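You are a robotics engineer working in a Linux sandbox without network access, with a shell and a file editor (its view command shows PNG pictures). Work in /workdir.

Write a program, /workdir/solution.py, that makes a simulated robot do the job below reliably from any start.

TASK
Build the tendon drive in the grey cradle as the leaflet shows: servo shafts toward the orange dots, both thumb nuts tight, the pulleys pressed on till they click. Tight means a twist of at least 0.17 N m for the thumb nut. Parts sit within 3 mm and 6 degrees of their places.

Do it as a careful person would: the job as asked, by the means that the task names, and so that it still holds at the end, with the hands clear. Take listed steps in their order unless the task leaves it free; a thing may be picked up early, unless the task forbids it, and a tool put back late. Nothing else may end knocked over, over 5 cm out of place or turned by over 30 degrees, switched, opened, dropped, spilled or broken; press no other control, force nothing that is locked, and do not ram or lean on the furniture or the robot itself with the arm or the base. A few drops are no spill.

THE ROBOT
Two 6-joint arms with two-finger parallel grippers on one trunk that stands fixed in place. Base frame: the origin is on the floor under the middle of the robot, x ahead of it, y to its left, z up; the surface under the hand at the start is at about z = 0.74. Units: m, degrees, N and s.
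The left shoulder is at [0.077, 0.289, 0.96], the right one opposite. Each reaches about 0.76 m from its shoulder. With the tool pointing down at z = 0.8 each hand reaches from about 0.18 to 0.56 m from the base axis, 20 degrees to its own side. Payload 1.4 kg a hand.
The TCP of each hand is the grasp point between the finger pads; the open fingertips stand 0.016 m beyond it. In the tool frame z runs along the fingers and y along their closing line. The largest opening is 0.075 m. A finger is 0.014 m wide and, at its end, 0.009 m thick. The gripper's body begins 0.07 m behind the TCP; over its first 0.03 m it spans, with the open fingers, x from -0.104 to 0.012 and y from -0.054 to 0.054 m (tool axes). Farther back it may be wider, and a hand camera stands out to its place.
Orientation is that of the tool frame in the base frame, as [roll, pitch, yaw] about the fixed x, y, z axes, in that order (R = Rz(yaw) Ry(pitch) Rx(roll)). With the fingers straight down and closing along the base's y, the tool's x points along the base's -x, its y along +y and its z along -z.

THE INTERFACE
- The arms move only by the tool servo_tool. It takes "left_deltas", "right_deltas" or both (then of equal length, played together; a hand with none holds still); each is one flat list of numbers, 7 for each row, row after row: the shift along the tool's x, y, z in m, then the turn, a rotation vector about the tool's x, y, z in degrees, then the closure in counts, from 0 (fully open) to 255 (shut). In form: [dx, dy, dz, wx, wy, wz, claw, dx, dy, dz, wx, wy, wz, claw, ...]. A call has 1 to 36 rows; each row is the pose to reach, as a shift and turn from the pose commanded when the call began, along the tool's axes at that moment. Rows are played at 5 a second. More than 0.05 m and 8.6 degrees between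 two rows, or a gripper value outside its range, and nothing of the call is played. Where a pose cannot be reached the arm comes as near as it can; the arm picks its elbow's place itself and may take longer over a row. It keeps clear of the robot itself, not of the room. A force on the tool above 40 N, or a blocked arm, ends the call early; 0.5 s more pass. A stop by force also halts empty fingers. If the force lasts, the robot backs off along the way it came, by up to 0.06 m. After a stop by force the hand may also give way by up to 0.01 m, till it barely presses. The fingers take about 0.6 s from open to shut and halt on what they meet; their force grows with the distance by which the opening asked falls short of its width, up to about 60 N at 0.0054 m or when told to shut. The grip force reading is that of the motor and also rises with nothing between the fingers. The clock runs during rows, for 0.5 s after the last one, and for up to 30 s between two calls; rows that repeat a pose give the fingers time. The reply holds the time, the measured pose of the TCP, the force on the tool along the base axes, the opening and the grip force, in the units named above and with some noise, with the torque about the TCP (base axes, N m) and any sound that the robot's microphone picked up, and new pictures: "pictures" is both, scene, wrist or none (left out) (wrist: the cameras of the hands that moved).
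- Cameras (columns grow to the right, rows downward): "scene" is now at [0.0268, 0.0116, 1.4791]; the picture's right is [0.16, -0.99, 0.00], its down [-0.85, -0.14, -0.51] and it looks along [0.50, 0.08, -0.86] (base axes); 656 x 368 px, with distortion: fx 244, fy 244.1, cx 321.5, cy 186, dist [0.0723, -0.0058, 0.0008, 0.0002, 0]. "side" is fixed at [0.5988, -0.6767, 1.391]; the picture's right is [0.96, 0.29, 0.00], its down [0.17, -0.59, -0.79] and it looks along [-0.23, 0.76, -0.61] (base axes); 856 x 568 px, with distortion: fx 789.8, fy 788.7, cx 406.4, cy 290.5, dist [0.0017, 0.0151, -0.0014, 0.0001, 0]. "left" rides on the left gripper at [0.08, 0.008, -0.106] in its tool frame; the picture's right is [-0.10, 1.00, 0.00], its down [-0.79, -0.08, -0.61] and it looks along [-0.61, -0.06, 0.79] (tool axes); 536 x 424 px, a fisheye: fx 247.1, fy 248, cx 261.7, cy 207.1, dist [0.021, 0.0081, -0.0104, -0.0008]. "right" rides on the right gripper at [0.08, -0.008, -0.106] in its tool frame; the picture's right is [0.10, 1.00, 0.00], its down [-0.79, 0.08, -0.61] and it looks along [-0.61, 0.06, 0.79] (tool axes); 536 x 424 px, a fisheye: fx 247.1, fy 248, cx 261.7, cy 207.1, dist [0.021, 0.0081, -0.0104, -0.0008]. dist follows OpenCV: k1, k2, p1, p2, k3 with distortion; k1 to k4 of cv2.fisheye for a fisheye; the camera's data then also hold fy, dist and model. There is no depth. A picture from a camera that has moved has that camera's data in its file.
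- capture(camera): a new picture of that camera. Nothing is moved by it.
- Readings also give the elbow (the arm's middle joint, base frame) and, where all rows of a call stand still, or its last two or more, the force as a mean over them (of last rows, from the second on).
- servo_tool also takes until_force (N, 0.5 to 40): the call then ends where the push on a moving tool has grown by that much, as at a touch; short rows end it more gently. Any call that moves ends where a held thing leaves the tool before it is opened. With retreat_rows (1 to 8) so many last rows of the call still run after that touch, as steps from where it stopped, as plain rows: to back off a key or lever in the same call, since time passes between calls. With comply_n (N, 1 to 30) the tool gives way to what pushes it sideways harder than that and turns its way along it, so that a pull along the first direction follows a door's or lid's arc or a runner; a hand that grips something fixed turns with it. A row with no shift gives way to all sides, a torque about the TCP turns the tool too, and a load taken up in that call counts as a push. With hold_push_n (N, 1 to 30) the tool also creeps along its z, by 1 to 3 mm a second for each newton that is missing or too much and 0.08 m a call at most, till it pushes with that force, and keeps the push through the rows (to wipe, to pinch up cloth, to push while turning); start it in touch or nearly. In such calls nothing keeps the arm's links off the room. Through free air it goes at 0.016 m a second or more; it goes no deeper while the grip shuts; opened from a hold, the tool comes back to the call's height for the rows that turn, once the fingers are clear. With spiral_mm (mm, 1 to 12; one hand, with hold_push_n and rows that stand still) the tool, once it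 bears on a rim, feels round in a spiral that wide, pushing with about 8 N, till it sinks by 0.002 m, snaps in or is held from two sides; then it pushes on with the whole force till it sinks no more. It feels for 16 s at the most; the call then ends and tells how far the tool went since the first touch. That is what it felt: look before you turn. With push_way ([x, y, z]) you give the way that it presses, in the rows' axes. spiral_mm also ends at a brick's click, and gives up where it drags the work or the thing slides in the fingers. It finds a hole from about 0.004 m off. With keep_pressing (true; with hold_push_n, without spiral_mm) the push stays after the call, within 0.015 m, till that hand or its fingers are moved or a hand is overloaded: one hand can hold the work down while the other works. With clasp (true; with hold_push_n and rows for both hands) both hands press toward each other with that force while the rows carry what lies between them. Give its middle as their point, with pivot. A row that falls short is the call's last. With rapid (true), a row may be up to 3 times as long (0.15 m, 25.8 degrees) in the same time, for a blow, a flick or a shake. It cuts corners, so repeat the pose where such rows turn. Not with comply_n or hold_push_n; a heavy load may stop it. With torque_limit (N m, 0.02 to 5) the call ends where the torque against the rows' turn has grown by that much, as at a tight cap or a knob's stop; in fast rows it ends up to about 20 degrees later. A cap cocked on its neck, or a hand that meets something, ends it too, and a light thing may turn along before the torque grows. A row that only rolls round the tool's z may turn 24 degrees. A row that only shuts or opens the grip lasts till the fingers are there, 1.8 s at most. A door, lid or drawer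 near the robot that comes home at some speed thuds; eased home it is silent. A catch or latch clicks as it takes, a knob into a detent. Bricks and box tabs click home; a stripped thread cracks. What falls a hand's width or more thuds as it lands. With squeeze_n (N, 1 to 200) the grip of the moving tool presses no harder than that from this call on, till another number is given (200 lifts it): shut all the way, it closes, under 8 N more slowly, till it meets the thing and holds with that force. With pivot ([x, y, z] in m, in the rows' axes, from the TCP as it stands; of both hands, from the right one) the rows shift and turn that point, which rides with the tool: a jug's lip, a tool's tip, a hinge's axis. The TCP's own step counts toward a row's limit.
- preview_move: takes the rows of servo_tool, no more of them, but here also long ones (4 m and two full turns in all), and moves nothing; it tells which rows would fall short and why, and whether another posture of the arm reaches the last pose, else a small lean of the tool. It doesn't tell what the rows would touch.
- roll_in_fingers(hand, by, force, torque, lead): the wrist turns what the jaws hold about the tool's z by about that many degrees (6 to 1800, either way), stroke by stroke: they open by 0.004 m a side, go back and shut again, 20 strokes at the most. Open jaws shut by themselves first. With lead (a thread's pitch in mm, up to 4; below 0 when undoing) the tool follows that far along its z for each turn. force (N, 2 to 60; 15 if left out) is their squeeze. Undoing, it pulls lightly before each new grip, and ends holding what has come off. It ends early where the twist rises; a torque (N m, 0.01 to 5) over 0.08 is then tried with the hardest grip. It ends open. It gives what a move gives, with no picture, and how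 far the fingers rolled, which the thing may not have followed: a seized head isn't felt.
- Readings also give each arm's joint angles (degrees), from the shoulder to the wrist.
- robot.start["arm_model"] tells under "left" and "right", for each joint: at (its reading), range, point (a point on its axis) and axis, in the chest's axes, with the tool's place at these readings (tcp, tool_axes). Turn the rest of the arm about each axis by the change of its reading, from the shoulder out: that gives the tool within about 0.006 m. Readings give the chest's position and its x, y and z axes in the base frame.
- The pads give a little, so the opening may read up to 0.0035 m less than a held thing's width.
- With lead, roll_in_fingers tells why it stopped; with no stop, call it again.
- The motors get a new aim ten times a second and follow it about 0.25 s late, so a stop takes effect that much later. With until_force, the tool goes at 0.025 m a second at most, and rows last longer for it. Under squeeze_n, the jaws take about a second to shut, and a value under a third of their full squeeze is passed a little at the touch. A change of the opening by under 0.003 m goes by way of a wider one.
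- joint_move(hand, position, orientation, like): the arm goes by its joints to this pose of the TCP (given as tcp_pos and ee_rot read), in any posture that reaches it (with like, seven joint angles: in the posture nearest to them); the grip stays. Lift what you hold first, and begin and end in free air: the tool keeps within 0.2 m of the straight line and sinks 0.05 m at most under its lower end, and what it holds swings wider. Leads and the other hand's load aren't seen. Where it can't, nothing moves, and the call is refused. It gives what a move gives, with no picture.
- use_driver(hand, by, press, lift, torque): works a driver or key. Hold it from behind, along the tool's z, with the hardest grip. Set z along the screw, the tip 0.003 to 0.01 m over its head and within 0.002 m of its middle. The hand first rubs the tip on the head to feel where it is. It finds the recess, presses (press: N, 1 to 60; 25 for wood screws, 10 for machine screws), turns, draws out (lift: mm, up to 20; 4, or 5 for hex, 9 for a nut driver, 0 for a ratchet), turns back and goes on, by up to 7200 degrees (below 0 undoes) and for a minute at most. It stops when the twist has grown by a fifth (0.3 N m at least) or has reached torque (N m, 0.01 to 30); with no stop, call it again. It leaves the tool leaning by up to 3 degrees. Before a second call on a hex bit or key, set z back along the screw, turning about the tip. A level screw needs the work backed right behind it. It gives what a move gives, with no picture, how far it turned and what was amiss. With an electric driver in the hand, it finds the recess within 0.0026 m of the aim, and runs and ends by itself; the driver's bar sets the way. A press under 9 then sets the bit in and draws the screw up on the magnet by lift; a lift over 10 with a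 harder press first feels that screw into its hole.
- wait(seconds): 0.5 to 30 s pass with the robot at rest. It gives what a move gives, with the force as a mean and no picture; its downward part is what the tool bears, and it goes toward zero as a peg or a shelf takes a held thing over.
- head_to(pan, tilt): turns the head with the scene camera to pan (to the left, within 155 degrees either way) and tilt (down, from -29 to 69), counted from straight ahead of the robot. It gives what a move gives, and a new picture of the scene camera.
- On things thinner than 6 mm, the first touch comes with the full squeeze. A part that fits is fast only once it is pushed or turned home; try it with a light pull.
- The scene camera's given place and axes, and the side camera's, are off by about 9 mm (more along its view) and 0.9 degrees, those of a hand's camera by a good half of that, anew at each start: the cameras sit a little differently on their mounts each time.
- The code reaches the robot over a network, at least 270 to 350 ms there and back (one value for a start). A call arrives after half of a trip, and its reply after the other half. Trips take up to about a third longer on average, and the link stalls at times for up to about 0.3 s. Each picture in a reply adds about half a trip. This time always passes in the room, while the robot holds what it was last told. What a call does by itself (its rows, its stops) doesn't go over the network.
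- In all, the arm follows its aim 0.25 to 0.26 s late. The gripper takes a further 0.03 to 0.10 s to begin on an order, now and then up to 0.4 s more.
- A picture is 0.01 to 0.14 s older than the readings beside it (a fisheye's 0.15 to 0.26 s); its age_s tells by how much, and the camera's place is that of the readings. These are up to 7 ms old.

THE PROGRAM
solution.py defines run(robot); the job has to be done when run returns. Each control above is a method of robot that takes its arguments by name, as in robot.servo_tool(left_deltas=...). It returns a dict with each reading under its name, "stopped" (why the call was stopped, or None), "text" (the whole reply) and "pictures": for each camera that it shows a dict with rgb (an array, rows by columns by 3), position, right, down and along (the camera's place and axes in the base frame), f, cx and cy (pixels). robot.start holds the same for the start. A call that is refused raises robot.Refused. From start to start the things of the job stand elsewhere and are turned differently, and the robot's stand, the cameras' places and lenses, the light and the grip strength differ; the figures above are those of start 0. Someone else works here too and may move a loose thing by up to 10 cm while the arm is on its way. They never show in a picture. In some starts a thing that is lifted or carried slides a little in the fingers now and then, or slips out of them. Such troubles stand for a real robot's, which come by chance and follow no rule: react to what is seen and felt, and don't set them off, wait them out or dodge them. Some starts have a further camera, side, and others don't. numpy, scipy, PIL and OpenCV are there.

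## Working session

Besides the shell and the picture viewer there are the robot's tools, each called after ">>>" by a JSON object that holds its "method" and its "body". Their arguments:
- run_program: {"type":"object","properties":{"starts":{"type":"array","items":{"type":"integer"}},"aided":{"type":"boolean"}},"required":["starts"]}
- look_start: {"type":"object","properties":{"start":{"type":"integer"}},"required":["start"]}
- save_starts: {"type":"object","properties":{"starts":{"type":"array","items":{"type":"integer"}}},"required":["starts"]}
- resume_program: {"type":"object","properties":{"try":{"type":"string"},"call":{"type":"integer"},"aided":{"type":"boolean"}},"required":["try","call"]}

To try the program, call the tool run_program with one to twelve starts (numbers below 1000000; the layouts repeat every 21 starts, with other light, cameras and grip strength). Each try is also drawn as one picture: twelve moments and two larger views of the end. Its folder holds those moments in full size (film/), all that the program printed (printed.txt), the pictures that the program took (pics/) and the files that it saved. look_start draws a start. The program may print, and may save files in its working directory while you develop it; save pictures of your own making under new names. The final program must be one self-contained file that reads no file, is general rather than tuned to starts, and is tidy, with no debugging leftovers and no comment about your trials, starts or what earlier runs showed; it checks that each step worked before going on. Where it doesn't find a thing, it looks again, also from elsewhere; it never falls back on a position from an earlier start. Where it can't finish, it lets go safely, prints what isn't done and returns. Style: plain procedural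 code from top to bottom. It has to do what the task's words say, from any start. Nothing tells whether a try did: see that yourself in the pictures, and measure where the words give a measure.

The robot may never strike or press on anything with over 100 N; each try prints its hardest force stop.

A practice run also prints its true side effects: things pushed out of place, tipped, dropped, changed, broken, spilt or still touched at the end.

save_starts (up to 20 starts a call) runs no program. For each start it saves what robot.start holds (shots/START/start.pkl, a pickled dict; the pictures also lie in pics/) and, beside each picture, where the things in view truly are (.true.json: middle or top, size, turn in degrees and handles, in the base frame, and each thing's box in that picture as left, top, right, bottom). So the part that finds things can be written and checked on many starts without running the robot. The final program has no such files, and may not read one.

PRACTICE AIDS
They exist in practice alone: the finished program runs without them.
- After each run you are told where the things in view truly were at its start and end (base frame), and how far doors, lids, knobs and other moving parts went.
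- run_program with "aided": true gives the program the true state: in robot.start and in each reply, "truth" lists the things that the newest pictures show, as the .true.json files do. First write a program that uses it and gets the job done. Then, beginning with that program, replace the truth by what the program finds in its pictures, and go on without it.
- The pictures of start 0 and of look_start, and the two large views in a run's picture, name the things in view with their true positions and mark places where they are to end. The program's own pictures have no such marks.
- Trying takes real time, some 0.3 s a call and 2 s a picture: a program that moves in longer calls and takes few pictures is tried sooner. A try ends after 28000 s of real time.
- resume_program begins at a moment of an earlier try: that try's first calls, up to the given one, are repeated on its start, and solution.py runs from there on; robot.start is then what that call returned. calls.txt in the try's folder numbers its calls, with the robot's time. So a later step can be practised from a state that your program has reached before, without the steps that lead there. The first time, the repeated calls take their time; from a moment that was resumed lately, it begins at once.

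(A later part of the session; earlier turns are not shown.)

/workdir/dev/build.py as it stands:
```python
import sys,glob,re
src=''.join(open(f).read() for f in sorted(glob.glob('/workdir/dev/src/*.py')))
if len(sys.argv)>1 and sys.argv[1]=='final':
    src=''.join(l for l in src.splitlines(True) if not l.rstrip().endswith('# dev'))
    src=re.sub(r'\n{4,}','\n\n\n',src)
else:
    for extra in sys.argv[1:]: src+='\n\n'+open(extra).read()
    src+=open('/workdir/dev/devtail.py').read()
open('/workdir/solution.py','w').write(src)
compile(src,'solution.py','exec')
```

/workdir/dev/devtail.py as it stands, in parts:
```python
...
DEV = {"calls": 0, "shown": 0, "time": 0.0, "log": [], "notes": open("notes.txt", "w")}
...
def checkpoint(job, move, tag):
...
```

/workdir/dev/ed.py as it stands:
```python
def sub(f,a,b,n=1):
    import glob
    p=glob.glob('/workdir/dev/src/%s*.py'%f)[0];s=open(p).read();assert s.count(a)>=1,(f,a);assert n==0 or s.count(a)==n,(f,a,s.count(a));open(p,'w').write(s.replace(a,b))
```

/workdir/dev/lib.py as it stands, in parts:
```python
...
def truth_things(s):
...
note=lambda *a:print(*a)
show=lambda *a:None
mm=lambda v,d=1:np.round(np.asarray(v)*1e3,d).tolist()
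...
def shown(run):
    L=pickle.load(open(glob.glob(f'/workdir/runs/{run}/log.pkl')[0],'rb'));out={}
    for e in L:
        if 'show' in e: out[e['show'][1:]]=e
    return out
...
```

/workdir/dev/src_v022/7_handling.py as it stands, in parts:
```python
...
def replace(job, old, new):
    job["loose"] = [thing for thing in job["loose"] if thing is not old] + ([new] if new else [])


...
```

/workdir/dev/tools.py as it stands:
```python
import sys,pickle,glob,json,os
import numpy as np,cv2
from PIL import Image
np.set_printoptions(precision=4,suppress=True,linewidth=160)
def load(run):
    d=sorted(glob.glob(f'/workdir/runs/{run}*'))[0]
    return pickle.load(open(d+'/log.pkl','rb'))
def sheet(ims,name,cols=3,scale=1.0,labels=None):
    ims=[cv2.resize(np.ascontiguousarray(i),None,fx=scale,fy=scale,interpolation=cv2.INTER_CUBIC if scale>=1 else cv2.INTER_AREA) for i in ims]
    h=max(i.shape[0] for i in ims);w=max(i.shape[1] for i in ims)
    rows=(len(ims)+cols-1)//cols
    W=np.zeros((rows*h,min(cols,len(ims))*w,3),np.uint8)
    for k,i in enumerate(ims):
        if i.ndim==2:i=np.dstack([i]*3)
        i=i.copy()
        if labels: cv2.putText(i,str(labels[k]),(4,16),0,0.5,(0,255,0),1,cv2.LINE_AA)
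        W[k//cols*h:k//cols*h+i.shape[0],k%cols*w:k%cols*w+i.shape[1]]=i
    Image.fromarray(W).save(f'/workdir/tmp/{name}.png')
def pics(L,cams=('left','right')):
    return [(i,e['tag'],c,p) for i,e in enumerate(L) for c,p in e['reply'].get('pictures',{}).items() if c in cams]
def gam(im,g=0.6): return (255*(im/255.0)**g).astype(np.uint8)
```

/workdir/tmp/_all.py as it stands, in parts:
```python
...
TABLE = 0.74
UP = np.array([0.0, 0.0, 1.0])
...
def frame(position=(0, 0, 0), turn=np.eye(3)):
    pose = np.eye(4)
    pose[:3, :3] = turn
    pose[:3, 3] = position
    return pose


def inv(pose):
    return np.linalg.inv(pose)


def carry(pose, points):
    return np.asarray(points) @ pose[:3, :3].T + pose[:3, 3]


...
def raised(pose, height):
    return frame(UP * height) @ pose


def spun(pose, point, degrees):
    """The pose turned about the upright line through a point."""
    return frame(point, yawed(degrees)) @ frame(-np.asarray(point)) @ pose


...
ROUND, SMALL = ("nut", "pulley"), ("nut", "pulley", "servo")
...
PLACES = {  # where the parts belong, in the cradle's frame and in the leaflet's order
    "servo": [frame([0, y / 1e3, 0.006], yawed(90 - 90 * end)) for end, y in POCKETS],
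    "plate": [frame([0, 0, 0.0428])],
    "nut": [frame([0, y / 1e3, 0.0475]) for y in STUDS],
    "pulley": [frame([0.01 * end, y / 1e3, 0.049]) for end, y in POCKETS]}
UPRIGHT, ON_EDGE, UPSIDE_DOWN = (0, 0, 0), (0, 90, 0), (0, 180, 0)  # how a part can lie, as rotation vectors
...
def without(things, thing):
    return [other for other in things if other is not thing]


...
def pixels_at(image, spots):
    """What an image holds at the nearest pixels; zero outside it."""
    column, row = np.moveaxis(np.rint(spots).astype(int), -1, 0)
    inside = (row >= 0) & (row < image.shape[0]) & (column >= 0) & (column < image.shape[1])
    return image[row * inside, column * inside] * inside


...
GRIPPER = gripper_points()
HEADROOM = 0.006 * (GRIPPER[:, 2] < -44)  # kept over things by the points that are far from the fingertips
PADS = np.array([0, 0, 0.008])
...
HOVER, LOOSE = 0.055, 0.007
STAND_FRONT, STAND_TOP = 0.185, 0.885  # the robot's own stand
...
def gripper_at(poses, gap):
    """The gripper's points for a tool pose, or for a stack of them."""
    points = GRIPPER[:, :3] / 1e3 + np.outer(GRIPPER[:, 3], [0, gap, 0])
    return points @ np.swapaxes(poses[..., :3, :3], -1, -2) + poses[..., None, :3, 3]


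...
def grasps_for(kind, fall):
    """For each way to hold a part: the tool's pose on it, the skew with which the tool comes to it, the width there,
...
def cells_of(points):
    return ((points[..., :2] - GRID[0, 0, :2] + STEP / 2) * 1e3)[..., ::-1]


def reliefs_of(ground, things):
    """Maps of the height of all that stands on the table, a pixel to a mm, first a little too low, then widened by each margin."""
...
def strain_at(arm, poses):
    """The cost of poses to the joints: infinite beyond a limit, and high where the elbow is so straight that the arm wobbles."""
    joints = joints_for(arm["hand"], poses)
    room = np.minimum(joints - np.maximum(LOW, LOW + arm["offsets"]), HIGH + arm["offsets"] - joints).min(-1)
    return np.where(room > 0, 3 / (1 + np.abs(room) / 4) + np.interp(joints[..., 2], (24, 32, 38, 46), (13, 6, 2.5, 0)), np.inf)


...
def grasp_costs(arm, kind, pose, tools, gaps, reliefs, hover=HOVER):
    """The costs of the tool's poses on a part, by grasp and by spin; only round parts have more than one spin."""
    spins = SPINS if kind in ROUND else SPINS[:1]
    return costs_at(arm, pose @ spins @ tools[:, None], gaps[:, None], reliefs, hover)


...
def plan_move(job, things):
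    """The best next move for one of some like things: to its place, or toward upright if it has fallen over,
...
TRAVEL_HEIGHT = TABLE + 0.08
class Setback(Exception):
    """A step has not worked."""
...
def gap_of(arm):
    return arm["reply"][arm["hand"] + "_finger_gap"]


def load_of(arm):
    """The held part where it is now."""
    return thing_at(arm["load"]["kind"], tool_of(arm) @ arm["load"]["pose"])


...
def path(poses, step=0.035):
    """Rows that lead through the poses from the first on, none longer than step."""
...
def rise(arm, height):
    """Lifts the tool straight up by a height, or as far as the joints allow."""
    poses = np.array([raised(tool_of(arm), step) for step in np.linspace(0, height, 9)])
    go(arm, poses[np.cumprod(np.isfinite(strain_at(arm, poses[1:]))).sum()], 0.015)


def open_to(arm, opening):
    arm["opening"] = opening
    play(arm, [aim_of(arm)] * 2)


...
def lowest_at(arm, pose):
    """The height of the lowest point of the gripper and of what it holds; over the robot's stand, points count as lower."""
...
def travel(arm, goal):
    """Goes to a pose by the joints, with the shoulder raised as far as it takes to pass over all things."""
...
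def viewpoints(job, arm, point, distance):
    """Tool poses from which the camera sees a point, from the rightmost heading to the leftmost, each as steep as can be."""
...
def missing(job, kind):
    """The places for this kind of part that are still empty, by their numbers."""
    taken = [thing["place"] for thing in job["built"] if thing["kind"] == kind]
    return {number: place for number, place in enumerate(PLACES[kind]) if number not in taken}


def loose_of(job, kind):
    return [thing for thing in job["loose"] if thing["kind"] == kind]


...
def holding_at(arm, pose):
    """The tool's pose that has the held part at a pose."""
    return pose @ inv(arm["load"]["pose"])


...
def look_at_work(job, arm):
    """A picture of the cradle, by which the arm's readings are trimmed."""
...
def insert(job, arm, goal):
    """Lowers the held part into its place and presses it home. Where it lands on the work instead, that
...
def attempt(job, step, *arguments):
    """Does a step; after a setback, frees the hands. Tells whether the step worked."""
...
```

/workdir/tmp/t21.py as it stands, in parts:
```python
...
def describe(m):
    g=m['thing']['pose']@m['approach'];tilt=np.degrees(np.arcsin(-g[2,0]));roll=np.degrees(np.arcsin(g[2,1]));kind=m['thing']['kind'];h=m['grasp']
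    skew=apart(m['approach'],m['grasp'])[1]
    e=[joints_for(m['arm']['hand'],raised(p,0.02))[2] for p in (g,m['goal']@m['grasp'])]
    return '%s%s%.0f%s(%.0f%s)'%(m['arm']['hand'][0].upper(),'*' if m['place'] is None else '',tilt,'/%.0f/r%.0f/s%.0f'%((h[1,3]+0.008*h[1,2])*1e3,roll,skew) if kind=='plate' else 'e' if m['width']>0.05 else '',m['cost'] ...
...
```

```bash
cd /workdir && for s in 105 109 115 120 121 104; do echo == $s; grep -n -B4 -A3 "SETBACK" runs/031_start$s/notes.txt | grep -v "CHECKPOINT\|settled" | cut -c1-210; done
```

```text
== 105
114-187 473s     lies [0.99] False
115-187 473s   inspect 0.99 [-6.4  1.8  0. ] 0 (0, 0, 0)
116-187 473s MOVE plate [410. 234.] 120 left tilt 10/20/r0/s0 width 46.8 -> 0 [440.  -2.] -1 cost 6.3
117-189 478s   sight 0.0 [  1.6 -11.4  -0. ] ERR [ -2.7 -88.3  -0.5] true [-29.  312.    0.5] tilt 0
118:189 478s SETBACK the plate is not where it was
120-195 488s survey [('re', 615.0, 54.0, 0), ('pl', 409.0, 301.0, 0.97), ('pu', 488.0, -119.0, 0.82), ('pu', 594.0, -112.0, 0.77), ('pu', 668.0, -89.0, 0.62), ('nu', 385.0, -165.0, 0.97), ('nu', 417.0, -231.0, 
121-195 488s MOVE plate [409. 301.] 120 left tilt -0/20/r-0/s0 width 46.8 -> 0 [440.  -2.] -1 cost 5.4
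--
183-351 813s     lies [0.93] -0.02
184-351 813s   inspect 0.93 [ 6.  -3.1 -0. ] 0 (0, 0, 0)
185-351 813s MOVE nut [666. -92.] 0 right tilt 53 width 24.4 -> None [352. 136.] 80 cost 15.1
186-353 846s   sight 0.0 [0. 0. 0.] ERR [227.7  -2.  -47.5] true [  0.  -85.   47.5] tilt 0
187:353 846s SETBACK the nut is not where it was
189-360 859s survey [('re', 615.0, 54.0, 0), ('pu', 594.0, -113.0, 0.78), ('pu', 487.0, -119.0, 0.75), ('pu', 667.0, -90.0, 0.63), ('nu', 660.0, -89.0, 1.0)]
190-360 859s MOVE nut [660. -89.] 0 right tilt 40 width 24.4 -> None [352. 136.] 90 cost 16.2
191-362 894s     lies [0.0, 0.53, 0.0] -0.02
192-362 894s   inspect 0.0 [ 3.2 -0.1  5.6] 170 (0, 90, 0)
193:362 894s SETBACK the nut is not where it was
195-368 907s survey [('re', 615.0, 54.0, 0), ('pu', 594.0, -113.0, 0.77), ('pu', 487.0, -119.0, 0.76), ('pu', 667.0, -90.0, 0.63), ('nu', 661.0, -89.0, 1.0)]
196-368 907s MOVE nut [661. -89.] 0 right tilt 45 width 24.4 -> None [352. 136.] 90 cost 14.4
197-370 942s     lies [0.0, 0.31, 0.0] -0.02
198-370 942s   inspect 0.0 [32.  -2.5  5.6] 177 (0, 90, 0)
199:370 942s SETBACK the nut is not where it was
201-376 955s survey [('re', 615.0, 54.0, 0), ('pu', 488.0, -119.0, 0.82), ('pu', 594.0, -113.0, 0.77), ('pu', 667.0, -90.0, 0.63), ('nu', 416.0, -231.0, 0.97)]
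202-376 955s MOVE nut [ 416. -231.] 0 right tilt 25 width 24.4 -> 1 [441.  83.] 109 cost 8.4
== 109
21-32 102s   sight 0.8 0.83 [ 0.1  0.8 -0.4] [-0.6 -0.5 -1.6] ERR [-2.8  2.2 -1.6] true [-103.    7.    0.] tilt 0
23-36 107s   gripped 18.9 19.6 26.2 [-0.2  0.2 -0.6]
24-37 110s     SHORT 2.5 0.4 ['stopped in row 5 (left hand): the held thing left the tool; the commanded pose is now the measured one']
25:37 110s SETBACK the left arm did not get there: stopped in row 5 (left hand): the held thing left the tool; the commanded pose is now the measured one
27-44 125s survey [('pl', 664.0, 94.0, 0.98), ('re', 664.0, 94.0, 0), ('se', 490.0, -118.0, 0.95), ('se', 509.0, 301.0, 0.84), ('se', 355.0, 5.0, 0.6), ('pu', 593.0, -109.0, 0.69), ('pu', 425.0, -105.0, 0.68), 
28-44 125s MOVE servo [509. 301.] -114 left tilt 5 width 19.6 -> 1 [479.  57.] -178 cost 1.2
--
143-223 554s   sight 0.75 0.91 [-0.8 -0.2  0.5] [-0.2 -0.7  0.4] ERR [ 2.2 -0.8  1.4] true [185.   30.   13.5] tilt 0
145-228 561s   gripped 45.7 46.8 28.7 [-2.9 -0.  -3.5]
146-229 563s     SHORT 2.4 0.4 ['stopped in row 5 (right hand): the held thing left the tool; the commanded pose is now the measured one']
147:229 563s SETBACK the right arm did not get there: stopped in row 5 (right hand): the held thing left the tool; the commanded pose is now the measured one
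148:230 565s SETBACK the plate has slipped out of the fingers
150-237 578s survey [('re', 664.0, 95.0, 0), ('pl', 658.0, 91.0, 0.98), ('pu', 424.0, -105.0, 0.77), ('pu', 592.0, -109.0, 0.69), ('pu', 712.0, -43.0, 0.65), ('nu', 533.0, 195.0, 0.85), ('nu', 679.0, -152.0, 0.
151-237 578s MOVE plate [658.  91.] -22 right tilt 50/-84/r-4/s0 width 46.8 -> None [416. 296.] 0 cost 24.3
== 115
43-62 162s   sight 0.77 0.79 [ 0.5 -0.8  0.5] [-0.4  0.7  2.2] ERR [-0.4  0.5  2.2] true [ 24. 179.   0.] tilt 0
45-66 167s   gripped 19.1 19.6 25.5 [-1.1 -1.3  0.1]
46-67 170s     SHORT 5.4 0.3 ['stopped in row 5 (left hand): the held thing left the tool; the commanded pose is now the measured one']
47:67 170s SETBACK the left arm did not get there: stopped in row 5 (left hand): the held thing left the tool; the commanded pose is now the measured one
49-73 181s survey [('pl', 548.0, 132.0, 0.98), ('re', 548.0, 132.0, 0), ('se', 357.0, 143.0, 0.84), ('se', 409.0, 332.0, 0.59), ('pu', 404.0, -146.0, 0.8), ('pu', 340.0, 24.0, 0.69), ('pu', 375.0, 236.0, 0.67),
50-73 181s MOVE servo [409. 332.] -2 left tilt 0 width 19.6 -> 2 [437. 177.] -1 cost 5.6
--
73-116 279s   gripped 19.1 19.6 26.3 [ 0.9 -0.8 -0. ]
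75-118 282s     SHORT 83.3 63.6 ['stopped in row 1 (left hand): the held thing left the tool; the commanded pose is now the measured one']
76:118 282s SETBACK the left arm did not get there: stopped in row 1 (left hand): the held thing left the tool; the commanded pose is now the measured one
78-124 293s survey [('pl', 548.0, 132.0, 0.98), ('re', 548.0, 132.0, 0), ('se', 350.0, 120.0, 0.9), ('se', 544.0, 420.0, 0), ('pu', 404.0, -146.0, 0.8), ('pu', 340.0, 24.0, 0.69), ('pu', 375.0, 237.0, 0.67), ('
79-124 293s MOVE servo [350. 120.] 31 left tilt 0 width 19.6 -> 2 [437. 177.] -1 cost 5.6
--
160-242 556s     lies [0.9] -0.01
161-242 556s   inspect 0.9 [-0.6 -2.4 -0. ] 0 (0, 0, 0)
162-242 556s MOVE nut [377. -89.] 0 left tilt -0 width 24.4 -> 0 [434.  54.] 79 cost 3.2
163-245 566s   sight 0.01 [ 3.1 -9.5 -0. ] ERR [ -8.2 -99.3   0.5] true [ -42.  -140.    -0.5] tilt 0
164:245 566s SETBACK the nut is not where it was
166-251 578s survey [('re', 548.0, 129.0, 0), ('pu', 402.0, -146.0, 0.8), ('pu', 340.0, 24.0, 0.69), ('pu', 376.0, 236.0, 0.69), ('nu', 498.0, -20.0, 1.0), ('nu', 390.0, 1.0, 1.0)]
167-251 578s MOVE nut [390.   1.] 0 left tilt 0 width 24.4 -> 0 [434.  54.] 79 cost 4.0
== 120
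161-292 596s   sight 0.59 0.6 [-0.6 -1.   0. ] [-0.3 -0.5  0.1] ERR [-0.6  1.2  0.6] true [  5.  147.   -0.5] tilt 0
163-294 599s   gripped 23.8 24.4 26.5 [ 1.4 -0.8  1. ]
164-295 601s     SHORT 2.1 0.3 ['stopped in row 5 (left hand): the held thing left the tool; the commanded pose is now the measured one']
165:295 601s SETBACK the left arm did not get there: stopped in row 5 (left hand): the held thing left the tool; the commanded pose is now the measured one
167-302 615s survey [('re', 576.0, -7.0, 0), ('pu', 403.0, -258.0, 0.71), ('pu', 368.0, -119.0, 0.71), ('pu', 482.0, -127.0, 0.7), ('nu', 433.0, 185.0, 0.92)]
168-302 615s MOVE nut [433. 185.] 0 left tilt 10 width 24.4 -> 0 [437. -43.] 69 cost 5.9
--
213-443 868s     lies [0.97] -0.54
214-443 868s   inspect 0.97 [-5.5 -0.9 -0. ] 0 (0, 0, 0)
215-443 868s MOVE pulley [ 398. -259.] 0 right tilt -0 width 28.1 -> 1 [429.  43.] -61 cost 1.9
216-445 873s   sight 0.01 [13.6  3.  -0. ] ERR [62.1 16.7 -0. ] true [ -83. -316.    0.] tilt 0
217:445 873s SETBACK the pulley is not where it was
219-451 884s survey [('re', 576.0, -7.0, 0), ('pu', 354.0, -272.0, 0.77), ('pu', 368.0, -119.0, 0.71), ('pu', 482.0, -127.0, 0.7)]
220-451 884s MOVE pulley [ 354. -272.] 0 right tilt 0 width 28.1 -> 1 [429.  43.] -61 cost 1.9
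== 121
213-478 1027s     lies [0.96] -0.49
214-478 1027s   inspect 0.96 [ 2.9 -1.6 -0. ] 0 (0, 0, 0)
215-478 1027s MOVE pulley [ 386. -205.] 0 right tilt -0 width 28.1 -> 0 [489. -44.] 129 cost 1.8
216-481 1037s   sight 0.0 [-4.9  5.   0. ] ERR [17.4 87.9  0. ] true [-112. -284.    0.] tilt 0
217:481 1037s SETBACK the pulley is not where it was
219-488 1051s survey [('re', 613.0, -96.0, 0), ('pu', 502.0, -325.0, 0.82), ('pu', 360.0, -290.0, 0.79), ('pu', 380.0, -2.0, 0.76)]
220-488 1051s MOVE pulley [ 360. -290.] 0 right tilt 0 width 28.1 -> 0 [489. -44.] 129 cost 1.8
== 104
246-531 1072s     lies [0.97] -0.57
247-531 1072s   inspect 0.97 [-0.1 -3.8 -0. ] 0 (0, 0, 0)
248-531 1072s MOVE pulley [336.  50.] 0 left tilt -0 width 28.1 -> 2 [438. 146.] -99 cost 1.6
249-533 1077s   sight 0.0 [-3.6 13.4  0. ] ERR [ 23.8 -48.    0. ] true [-121.    5.    0.] tilt 0
250:533 1077s SETBACK the pulley is not where it was
252-540 1092s survey [('re', 585.0, 115.0, 0), ('pu', 310.0, 112.0, 0.84), ('pu', 382.0, -43.0, 0.81)]
253-540 1092s MOVE pulley [310. 112.] 0 left tilt -0 width 28.1 -> 2 [438. 146.] -99 cost 1.5
```

```bash
cd /workdir && cat dev/x10.py && cat > tmp/e2.py <<'EOF'
import sys;sys.path.insert(0,'/workdir/dev')
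from ed import sub
sub('7','if change < -0.006:','if change < -0.0105:')
sub('4','''levels = [(-0.004, 0), (0.0001, 0)] +''','''levels = [(-0.004, 0), (0.0001, 0), (0.002, 0)] +''')
sub('4','''abs(roll) / 2 + (lowest > 0), tilt <= 40 and abs(along) <= 40)''','''abs(roll) / 2 + (lowest > 0) + 20 * (lowest > 0.001), tilt <= 40 and abs(along) <= 40 and lowest < 0.001)''')
sub('4','''for along in (*range(-40, 41, 10), -84 * end)''','''for along in (*range(-40, 41, 10), -84, 84)''')
sub('8','''    if np.isinf(move["cost"]):  # at''','''    if np.isinf(move["cost"]) and kind in SMALL:  # at''')
EOF
python3 tmp/e2.py; cat > tmp/t58.py <<'EOF'
import sys;sys.path.insert(0,'/workdir/dev');sys.path.insert(0,'/workdir/tmp')
from lib import *
from t21 import describe
job,_=pickle.load(open('/workdir/runs/030_start87/state215.pkl','rb'))
p=loose_of(job,'plate')[0]
m=plan_move(job,[p]);print(describe(m), mm(m['goal'][:3,3]))
S=shown('031_start87')
job,_=pickle.load(open(sorted(glob.glob('/workdir/runs/031_start87/state2*.pkl'))[0],'rb'))
for n in ('189_inspect','193_inspect','201_inspect'):
    p=loose_of(job,'plate')[0];p['pose']=S[n]['things'][0]['pose'];print(np.round(p['pose'][2],3))
    m=plan_move(job,[p]);print(describe(m), mm(m['goal'][:3,3]), mm(carry(m['grasp'],PADS)))
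EOF
python3 tmp/t58.py
```

```text
def tip_to(job, thing, angle):
    kind = thing["kind"]
    grasps, reliefs = grasps_for(kind, thing["fall"]), reliefs_of(job["ground"], job["built"] + without(job["loose"], thing))
    picking = {arm["hand"]: grasp_costs(arm, kind, thing["pose"], grasps["approach"], grasps["gap"], reliefs) for arm in job["arms"]}
    return min((best_move(arm, thing, picking[arm["hand"]], goal, grasp_costs(arm, kind, raised(goal, 0.004), grasps["pose"], grasps["gap"], reliefs))
                for goal in free_spots(job, kind, (0, angle, 0), reliefs) for arm in job["arms"]), key=lambda move: move["cost"])


def truths(job, kind):
    for arm in job["arms"]:
        if not arm["parked"]:
            look(arm)
            note("TRUE", [(mm(t["centre"], 0).tolist(), t["yaw"], t["tilt"]) for t in arm["reply"].get("truth", []) if kind in t["name"]])


def force_fall(job, kind, angle):
    things = seek(job, kind)
    thing = min(things, key=lambda t: t["pose"][0, 3] - any(t["fall"]) - (kind in job["drops"] and np.linalg.norm(middle_of(t) - job["drops"][kind][:3, 3]) < 0.04))
    move = tip_to(job, thing, angle)
    tell(move)
    move = tip_to(job, inspect(job, move if np.isfinite(move["cost"]) else plan_move(job, [thing])), angle)
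    tell(move)
    if np.isinf(move["cost"]):
        raise Setback("cannot tip")
    fetch(job, move)
    set_down(job, move["arm"], move["goal"])
    truths(job, kind)


DONE = []


def install(job, move):
    """Tumbles the part instead."""
    arm, kind = move["arm"], move["thing"]["kind"]
    note("UPRIGHT", kind)
    truths(job, kind)
    DONE.append(kind)
    reliefs = reliefs_of(job["ground"], job["built"] + job["loose"])
    spots = free_spots(job, kind, UPRIGHT, reliefs)
    rng = np.random.default_rng(len(DONE) + DEV["calls"])
    for k in rng.permutation(len(spots)):
        spot = spots[k][:3, 3]
        heading = np.degrees(np.arctan2(*(spot - shoulder_of(arm["hand"]))[1::-1]))
        pose = frame(spot + [0, 0, 0.075], tool_turn(heading, 50))
        if strain_at(arm, pose) < 2 and spot[0] > 0.42:
            break
    travel(arm, pose)
    arm["load"] = None
    open_to(arm, 0.05)
    job["drops"][kind], job["in vain"][kind] = frame(tool_of(arm)[:3, 3]), []
    truths(job, kind)


def run(robot):
    job = {"robot": robot, "arms": [new_arm(robot, hand) for hand in SIDE], "built": [], "loose": [], "begun": None,
           "ground": np.zeros(GRID.shape[:2], np.float32), "drops": {}, "drawn": False, "in vain": {kind: [] for kind in PLACES}}
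    calibrate(job)
    for kind in ("pulley", "nut"):
        checkpoint(job, None, kind)
        attempt(job, force_fall, kind, 85)
        checkpoint(job, None, kind)
        attempt(job, force_fall, kind, 170)
        for _ in range(7):
            checkpoint(job, None, kind)
            attempt(job, move_next, kind)
R*-19/-84/r10/s0(27) [544.0, -312.0, 740.0]
[-0.14   0.003  0.99   0.742]
L-20/-40/r-8/s0(inf a14 b14) [489.7, 2.1, 782.8] [0.0, -40.0, 5.9]
[-0.14   0.003  0.99   0.743]
L-20/-40/r-8/s0(inf a14 b14) [489.7, 2.1, 782.8] [0.0, -40.0, 5.9]
[-0.14   0.003  0.99   0.743]
L-20/-40/r-8/s0(inf a14 b14) [489.7, 2.1, 782.8] [0.0, -40.0, 5.9]
```

```bash
cd /workdir && cat > tmp/t59.py <<'EOF'
import sys;sys.path.insert(0,'/workdir/dev');sys.path.insert(0,'/workdir/tmp')
from lib import *
S=shown('031_start87')
job,_=pickle.load(open(sorted(glob.glob('/workdir/runs/031_start87/state2*.pkl'))[0],'rb'))
p=loose_of(job,'plate')[0];p['pose']=S['189_inspect']['things'][0]['pose']
print(np.round(p['pose'],3), [(t['kind'],mm(t['pose'][:3,3],0)) for t in job['loose']+job['built']])
g=grasps_for('plate',UPRIGHT);rel=reliefs_of(job['ground'],job['built']+without(job['loose'],p))
for arm in job['arms']:
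    P=p['pose']@g['approach']
    st=(strain_at(arm,P)+strain_at(arm,raised(P,HOVER)))/2
    c=grasp_costs(arm,'plate',p['pose'],g['approach'],g['gap'],rel)[:,0]
    print(arm['hand'],len(c),np.isfinite(st).sum(),np.isfinite(c).sum())
    pts=gripper_at(P,0.06);h=pts[...,2]-TABLE;h=np.maximum(h-HEADROOM,np.minimum(h,0.001));pen=pixels_at(rel[0],cells_of(pts))-h
    for k in [k for k in np.argsort(pen.max(1)) if np.isfinite(st[k])][:8]:
        j=pen[k].argmax();print('  ',mm(carry(g['pose'][k],PADS)),'tilt',round(np.degrees(np.arcsin(-P[k][2,0]))),'roll',round(np.degrees(np.arcsin(P[k][2,1]))),'strain',st[k].round(1),'pen',mm(pen[k].max()),GRIPPER[j].round(),mm(pts[k,j]))
EOF
python3 tmp/t59.py
```

```text
[[ 0.989 -0.045  0.14   0.55 ]
 [ 0.045  0.999  0.004 -0.008]
 [-0.14   0.003  0.99   0.742]
 [ 0.     0.     0.     1.   ]] [('rest', [589.0, -48.0, 740.0]), ('pulley', [574.0, 131.0, 740.0]), ('pulley', [718.0, -166.0, 740.0]), ('pulley', [476.0, -171.0, 740.0]), ('nut', [688.0, -103.0, 740.0]), ('nut', [703.0, 1.0, 740.0]), ('plate', [550.0, -8.0, 742.0]), ('cradle', [490.0, 2.0, 740.0]), ('servo', [490.0, 2.0, 746.0]), ('servo', [489.0, 40.0, 746.0]), ('servo', [490.0, -36.0, 746.0])]
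left 1584 144 0
   [0.0, 84.0, 11.9] tilt -20 roll 8 strain 3.6 pen 0.6 [-6. -8. 16. -0.] [584.4, 80.4, 739.4]
   [0.0, 84.0, 12.6] tilt 39 roll -8 strain 2.3 pen 1.3 [ 8.  8. 16.  0.] [584.5, 78.1, 738.7]
   [0.0, 84.0, 12.5] tilt 49 roll -8 strain 0.4 pen 1.3 [ 8.  8. 16.  0.] [584.5, 76.2, 738.7]
   [0.0, 84.0, 10.0] tilt -20 roll 8 strain 3.4 pen 2.5 [-6. -8. 16. -0.] [584.2, 80.4, 737.5]
   [0.0, 84.0, 10.7] tilt 39 roll -8 strain 2.1 pen 3.2 [ 8.  8. 16.  0.] [584.2, 78.1, 736.8]
   [0.0, 84.0, 10.6] tilt 49 roll -8 strain 0.4 pen 3.2 [ 8.  8. 16.  0.] [584.3, 76.2, 736.8]
   [0.0, 84.0, 4.6] tilt -20 roll 4 strain 0.9 pen 5.3 [-6. -8. 16. -0.] [584.4, 80.4, 734.7]
   [0.0, 84.0, 3.7] tilt -10 roll 4 strain 2.7 pen 5.5 [-6. -8. 16. -0.] [584.2, 82.0, 734.5]
right 1584 109 0
   [0.0, -84.0, 12.5] tilt 49 roll 8 strain 8.7 pen 1.8 [ 8. -8. 16. -0.] [592.0, -89.0, 738.2]
   [0.0, -84.0, 10.6] tilt 49 roll 8 strain 8.1 pen 3.7 [ 8. -8. 16. -0.] [591.7, -89.0, 736.3]
   [0.0, -84.0, 4.1] tilt 20 roll 0 strain 5.7 pen 5.8 [ 1.  0. 16.  0.] [524.8, -91.4, 738.3]
   [0.0, -84.0, 5.3] tilt 40 roll 4 strain 2.2 pen 6.5 [ 8. -8. 16. -0.] [592.1, -90.9, 733.5]
   [0.0, -84.0, 5.1] tilt 50 roll 4 strain 0.4 pen 6.5 [ 8. -8. 16. -0.] [592.0, -89.0, 733.5]
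   [0.0, -84.0, 3.3] tilt -10 roll 0 strain 1.5 pen 6.5 [ 1.  0. 16. -0.] [524.6, -91.3, 737.6]
   [0.0, -84.0, 4.6] tilt -20 roll -4 strain 3.3 pen 6.8 [-17.   9.   0.   0.] [594.3, -108.8, 745.4]
   [0.0, -84.0, 4.1] tilt -20 roll 0 strain 0.9 pen 7.6 [-6.  0. 16. -0.] [525.0, -96.3, 736.5]
```

```bash
cd /workdir && cat > tmp/e3.py <<'EOF'
import sys;sys.path.insert(0,'/workdir/dev')
from ed import sub
sub('4','''levels = [(-0.004, 0), (0.0001, 0), (0.002, 0)] +''','''levels = [(-0.004, 0), (0.0001, 0)] +''')
sub('4','''abs(roll) / 2 + (lowest > 0) + 20 * (lowest > 0.001), tilt <= 40 and abs(along) <= 40 and lowest < 0.001)''','''abs(roll) / 2 + (lowest > 0) + 10 * (along == 84 * end), tilt <= 40 and abs(along) <= 40)''')
sub('4','reliefs = [np.maximum(heights - 0.004, 0)]','reliefs = [heights - 0.004]')
sub('4','< STAND_TOP), 0, points[..., 2] - TABLE)','< STAND_TOP), -1, points[..., 2] - TABLE)')
EOF
python3 tmp/e3.py; python3 tmp/t58.py; python3 tmp/t21.py plate 8 3 1 4 11
cat > dev/x11.py <<'EOF'
real_install = install
FORCED = {"count": 0}


def install(job, move):
    """Lets the part go over the cradle instead, every other time."""
    arm, kind, goal = move["arm"], move["thing"]["kind"], move["goal"]
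    if "kind" not in FORCED:
        FORCED["rng"] = np.random.default_rng(int(abs(job["robot"].start["left_tcp_pos"][0]) * 1e4) + DEV["calls"])
        FORCED["kind"] = KIND_OF(job)
    if kind != FORCED["kind"] or not arm["load"] or FORCED.get("skip"):
        real_install(job, move)
        FORCED["skip"] = False
        if kind == FORCED["kind"] and not missing(job, kind):
            raise SystemExit
        return
    rng, cradle = FORCED["rng"], job["built"][0]["pose"]
    for _ in range(50):
        spot = carry(cradle, [rng.uniform(-0.045, 0.045), rng.uniform(-0.09, 0.09), 0])
        pose = holding_at(arm, spun(frame(spot, goal[:3, :3]), spot, rng.uniform(-25, 25)))
        pose = raised(pose, TRAVEL_HEIGHT - lowest_at(arm, pose))
        if strain_at(arm, pose) < 4:
            break
    travel(arm, pose)
    FORCED["count"] += 1
    FORCED["skip"] = kind != "plate" and FORCED["count"] % 2 == 0 or FORCED["count"] >= 5
    job["drops"][kind], job["in vain"][kind] = load_of(arm)["pose"], []
    arm["load"] = None
    open_to(arm, min(0.075, gap_of(arm) + 0.012))
    rise(arm, 0.03)
    note("FORCED", kind, mm(carry(inv(cradle), spot)[:2], 0))
    poses = viewpoints(job, arm, spot + 0.02 * UP, 0.12)
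    for share in (0.5, 0.0, 1.0):
        arm["opening"] = 0.06
        travel(arm, poses[round(share * (len(poses) - 1))])
        show("drop", look_at_work(job, arm), [], [])
        if share == 0.5:
            checkpoint(job, None, "drop")
            near = [t for t in arm["reply"].get("truth", []) if kind in t["name"] and "rest" not in t["name"]]
            note("TRUE", [(mm(np.subtract(t["centre"], [*DEV.get("CP", (0, 0)), 0.74]), 0).tolist(), t["yaw"], t["tilt"]) for t in near])
    raise Setback("forced drop")


def KIND_OF(job):
    cradle = job["built"][0]["pose"]
    rest = loose_of(job, "rest")[0]["pose"][:2, 3]
    table = {(0.610, 0.054): "plate", (0.584, -0.053): "plate", (0.576, -0.048): "servo", (0.619, 0.15): "servo", (0.548, 0.145): "plate", (0.501, 0.052): "servo",
             (0.575, 0.0): "nut", (0.621, -0.09): "servo", (0.502, -0.072): "plate", (0.59, 0.105): "nut", (0.625, 0.127): "servo", (0.671, 0.08): "servo"}
    return table[min(table, key=lambda p: np.linalg.norm(rest - p))]


real_build = build


def build(job):
    try:
        for kind in PLACES:
            worked = []
            while missing(job, kind) and len(worked) < 30 and FORCED.get("fails", 0) < 2:
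                checkpoint(job, None, kind)
                count = FORCED["count"]
                worked.append(attempt(job, move_next, kind))
                FORCED["fails"] = 0 if worked[-1] or count != FORCED["count"] else FORCED.get("fails", 0) + 1
            if missing(job, kind):
                break
    except SystemExit:
        pass
EOF
python3 - <<'EOF'
import sys;sys.path.insert(0,'/workdir/dev')
from lib import *
for s in range(21):
    T=truth_things(s);print(s,[mm(t['pose'][:2,3],0) for t in T if t['kind']=='plate'])
EOF
```

```text
R*-19/-84/r10/s0(32) [544.0, -312.0, 740.0]
[-0.14   0.003  0.99   0.742]
L*39/84/r-8/s0(1022) [512.0, 232.0, 740.0] [0.0, 84.0, 10.7]
[-0.14   0.003  0.99   0.743]
L-20/-40/r-8/s0(inf a14 b14) [489.7, 2.1, 782.8] [0.0, -40.0, 5.9]
[-0.14   0.003  0.99   0.743]
L-20/-40/r-8/s0(inf a14 b14) [489.7, 2.1, 782.8] [0.0, -40.0, 5.9]
8 | se | pl FAIL | nu | pu 13s
3 | se | pl R40/-20/r0/s0(8) | nu | pu 1s
1 | se | pl L40/20/r8/s0(15) | nu | pu 15s
4 | se | pl R*50/-84/r-4/s0(22) L-20/10/r0/s0(7) | nu | pu 23s
11 | se | pl L40/20/r8/s0(15) | nu | pu 14s
0 [[610.0, 54.0]]
1 [[634.0, 69.0]]
2 [[581.0, 0.0]]
3 [[584.0, -53.0]]
4 [[671.0, 80.0]]
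5 [[576.0, -49.0]]
6 [[563.0, 197.0]]
7 [[542.0, 94.0]]
8 [[667.0, -85.0]]
9 [[619.0, 150.0]]
10 [[548.0, 145.0]]
11 [[625.0, 127.0]]
12 [[666.0, 19.0]]
13 [[501.0, 52.0]]
14 [[615.0, -6.0]]
15 [[575.0, 0.0]]
16 [[620.0, -91.0]]
17 [[620.0, 46.0]]
18 [[510.0, 67.0]]
19 [[502.0, -72.0]]
20 [[590.0, 105.0]]
```

```bash
cd /workdir && sed -i "s/189_inspect/193_inspect/" tmp/t59.py && python3 tmp/t59.py && python3 dev/build.py dev/x11.py
```

```text
[[ 0.989 -0.045  0.14   0.551]
 [ 0.045  0.999  0.004 -0.013]
 [-0.14   0.003  0.99   0.743]
 [ 0.     0.     0.     1.   ]] [('rest', [589.0, -48.0, 740.0]), ('pulley', [574.0, 131.0, 740.0]), ('pulley', [718.0, -166.0, 740.0]), ('pulley', [476.0, -171.0, 740.0]), ('nut', [688.0, -103.0, 740.0]), ('nut', [703.0, 1.0, 740.0]), ('plate', [551.0, -13.0, 743.0]), ('cradle', [490.0, 2.0, 740.0]), ('servo', [490.0, 2.0, 746.0]), ('servo', [489.0, 40.0, 746.0]), ('servo', [490.0, -36.0, 746.0])]
left 1408 123 0
   [0.0, 84.0, 10.6] tilt 49 roll -8 strain 0.4 pen 3.5 [-6. -8. 16. -0.] [511.2, 59.6, 758.3]
   [0.0, 84.0, 10.7] tilt 39 roll -8 strain 2.6 pen 5.0 [-6. -8. 16. -0.] [511.0, 59.9, 756.8]
   [0.0, -84.0, 4.7] tilt 50 roll 0 strain 9.9 pen 5.1 [ 8.  0. 12. -0.] [525.0, -96.1, 739.0]
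   [0.0, 84.0, 5.1] tilt 48 roll -12 strain 1.6 pen 6.4 [ 8.  8. 16.  0.] [582.5, 71.6, 729.6]
   [0.0, 84.0, 6.5] tilt 49 roll -8 strain 0.4 pen 7.5 [-6. -8. 16. -0.] [510.6, 59.6, 754.3]
   [0.0, -84.0, 4.3] tilt 50 roll 4 strain 1.6 pen 8.2 [ 8. -8. 12. -0.] [517.5, -96.5, 735.9]
   [0.0, 84.0, 10.0] tilt -20 roll 8 strain 4.0 pen 9.5 [ 8.  0. 16.  0.] [518.4, 60.2, 752.3]
   [0.0, 84.0, 6.6] tilt 39 roll -8 strain 2.1 pen 10.2 [-6.  0. 16. -0.] [518.3, 60.2, 751.6]
right 1408 112 0
   [0.0, -84.0, 4.9] tilt 40 roll 0 strain 0.3 pen 3.5 [ 8.  0.  0. -0.] [585.6, -106.1, 748.7]
   [0.0, -84.0, 5.1] tilt 30 roll 4 strain 10.3 pen 3.5 [ 8.  0.  0. -0.] [585.7, -105.7, 748.7]
   [0.0, -84.0, 10.6] tilt 49 roll 8 strain 8.1 pen 3.9 [ 8.  0.  0. -0.] [586.0, -106.1, 748.3]
   [0.0, -84.0, 4.7] tilt 30 roll 0 strain 0.7 pen 4.1 [ 1.  0. 16.  0.] [524.9, -94.5, 740.0]
   [0.0, -84.0, 4.1] tilt 20 roll 0 strain 4.7 pen 5.1 [ 1.  0. 16.  0.] [524.9, -95.9, 739.0]
   [0.0, -84.0, 5.3] tilt 40 roll 4 strain 2.1 pen 5.2 [ 8.  0.  0. -0.] [585.6, -106.1, 747.0]
   [0.0, -84.0, 4.4] tilt 40 roll -4 strain 0.3 pen 6.3 [ 1.  8. 16.  0.] [517.4, -93.7, 737.8]
   [0.0, -84.0, 4.2] tilt 30 roll -4 strain 0.3 pen 7.2 [ 1.  8. 16.  0.] [517.5, -94.9, 736.9]
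```

```bash
cd /workdir && python3 - <<'EOF'
import sys;sys.path.insert(0,'/workdir/dev')
from ed import sub
sub('4','''for along in (*range(-40, 41, 10), -84, 84)''','''for along in (*range(-40, 41, 10), -84 * end, -90, 90)''')
sub('4','''10 * (along == 84 * end)''','''10 * (abs(along) == 90)''')
s=open('dev/x11.py').read().replace('(0.671, 0.08): "servo"}','(0.542, 0.094): "pulley"}');open('dev/x11.py','w').write(s)
EOF
python3 tmp/t58.py; python3 tmp/t21.py plate 8; python3 dev/build.py dev/x11.py
```

```text
R*-19/-90/r10/s0(31) [544.0, -312.0, 740.0]
[-0.14   0.003  0.99   0.742]
L*39/84/r-8/s0(1022) [512.0, 232.0, 740.0] [0.0, 84.0, 10.7]
[-0.14   0.003  0.99   0.743]
L*39/90/r-8/s0(1028) [512.0, 232.0, 740.0] [0.0, 90.0, 10.7]
[-0.14   0.003  0.99   0.743]
L*39/90/r-8/s0(1028) [512.0, 232.0, 740.0] [0.0, 90.0, 10.7]
8 | se | pl FAIL | nu | pu 16s
```

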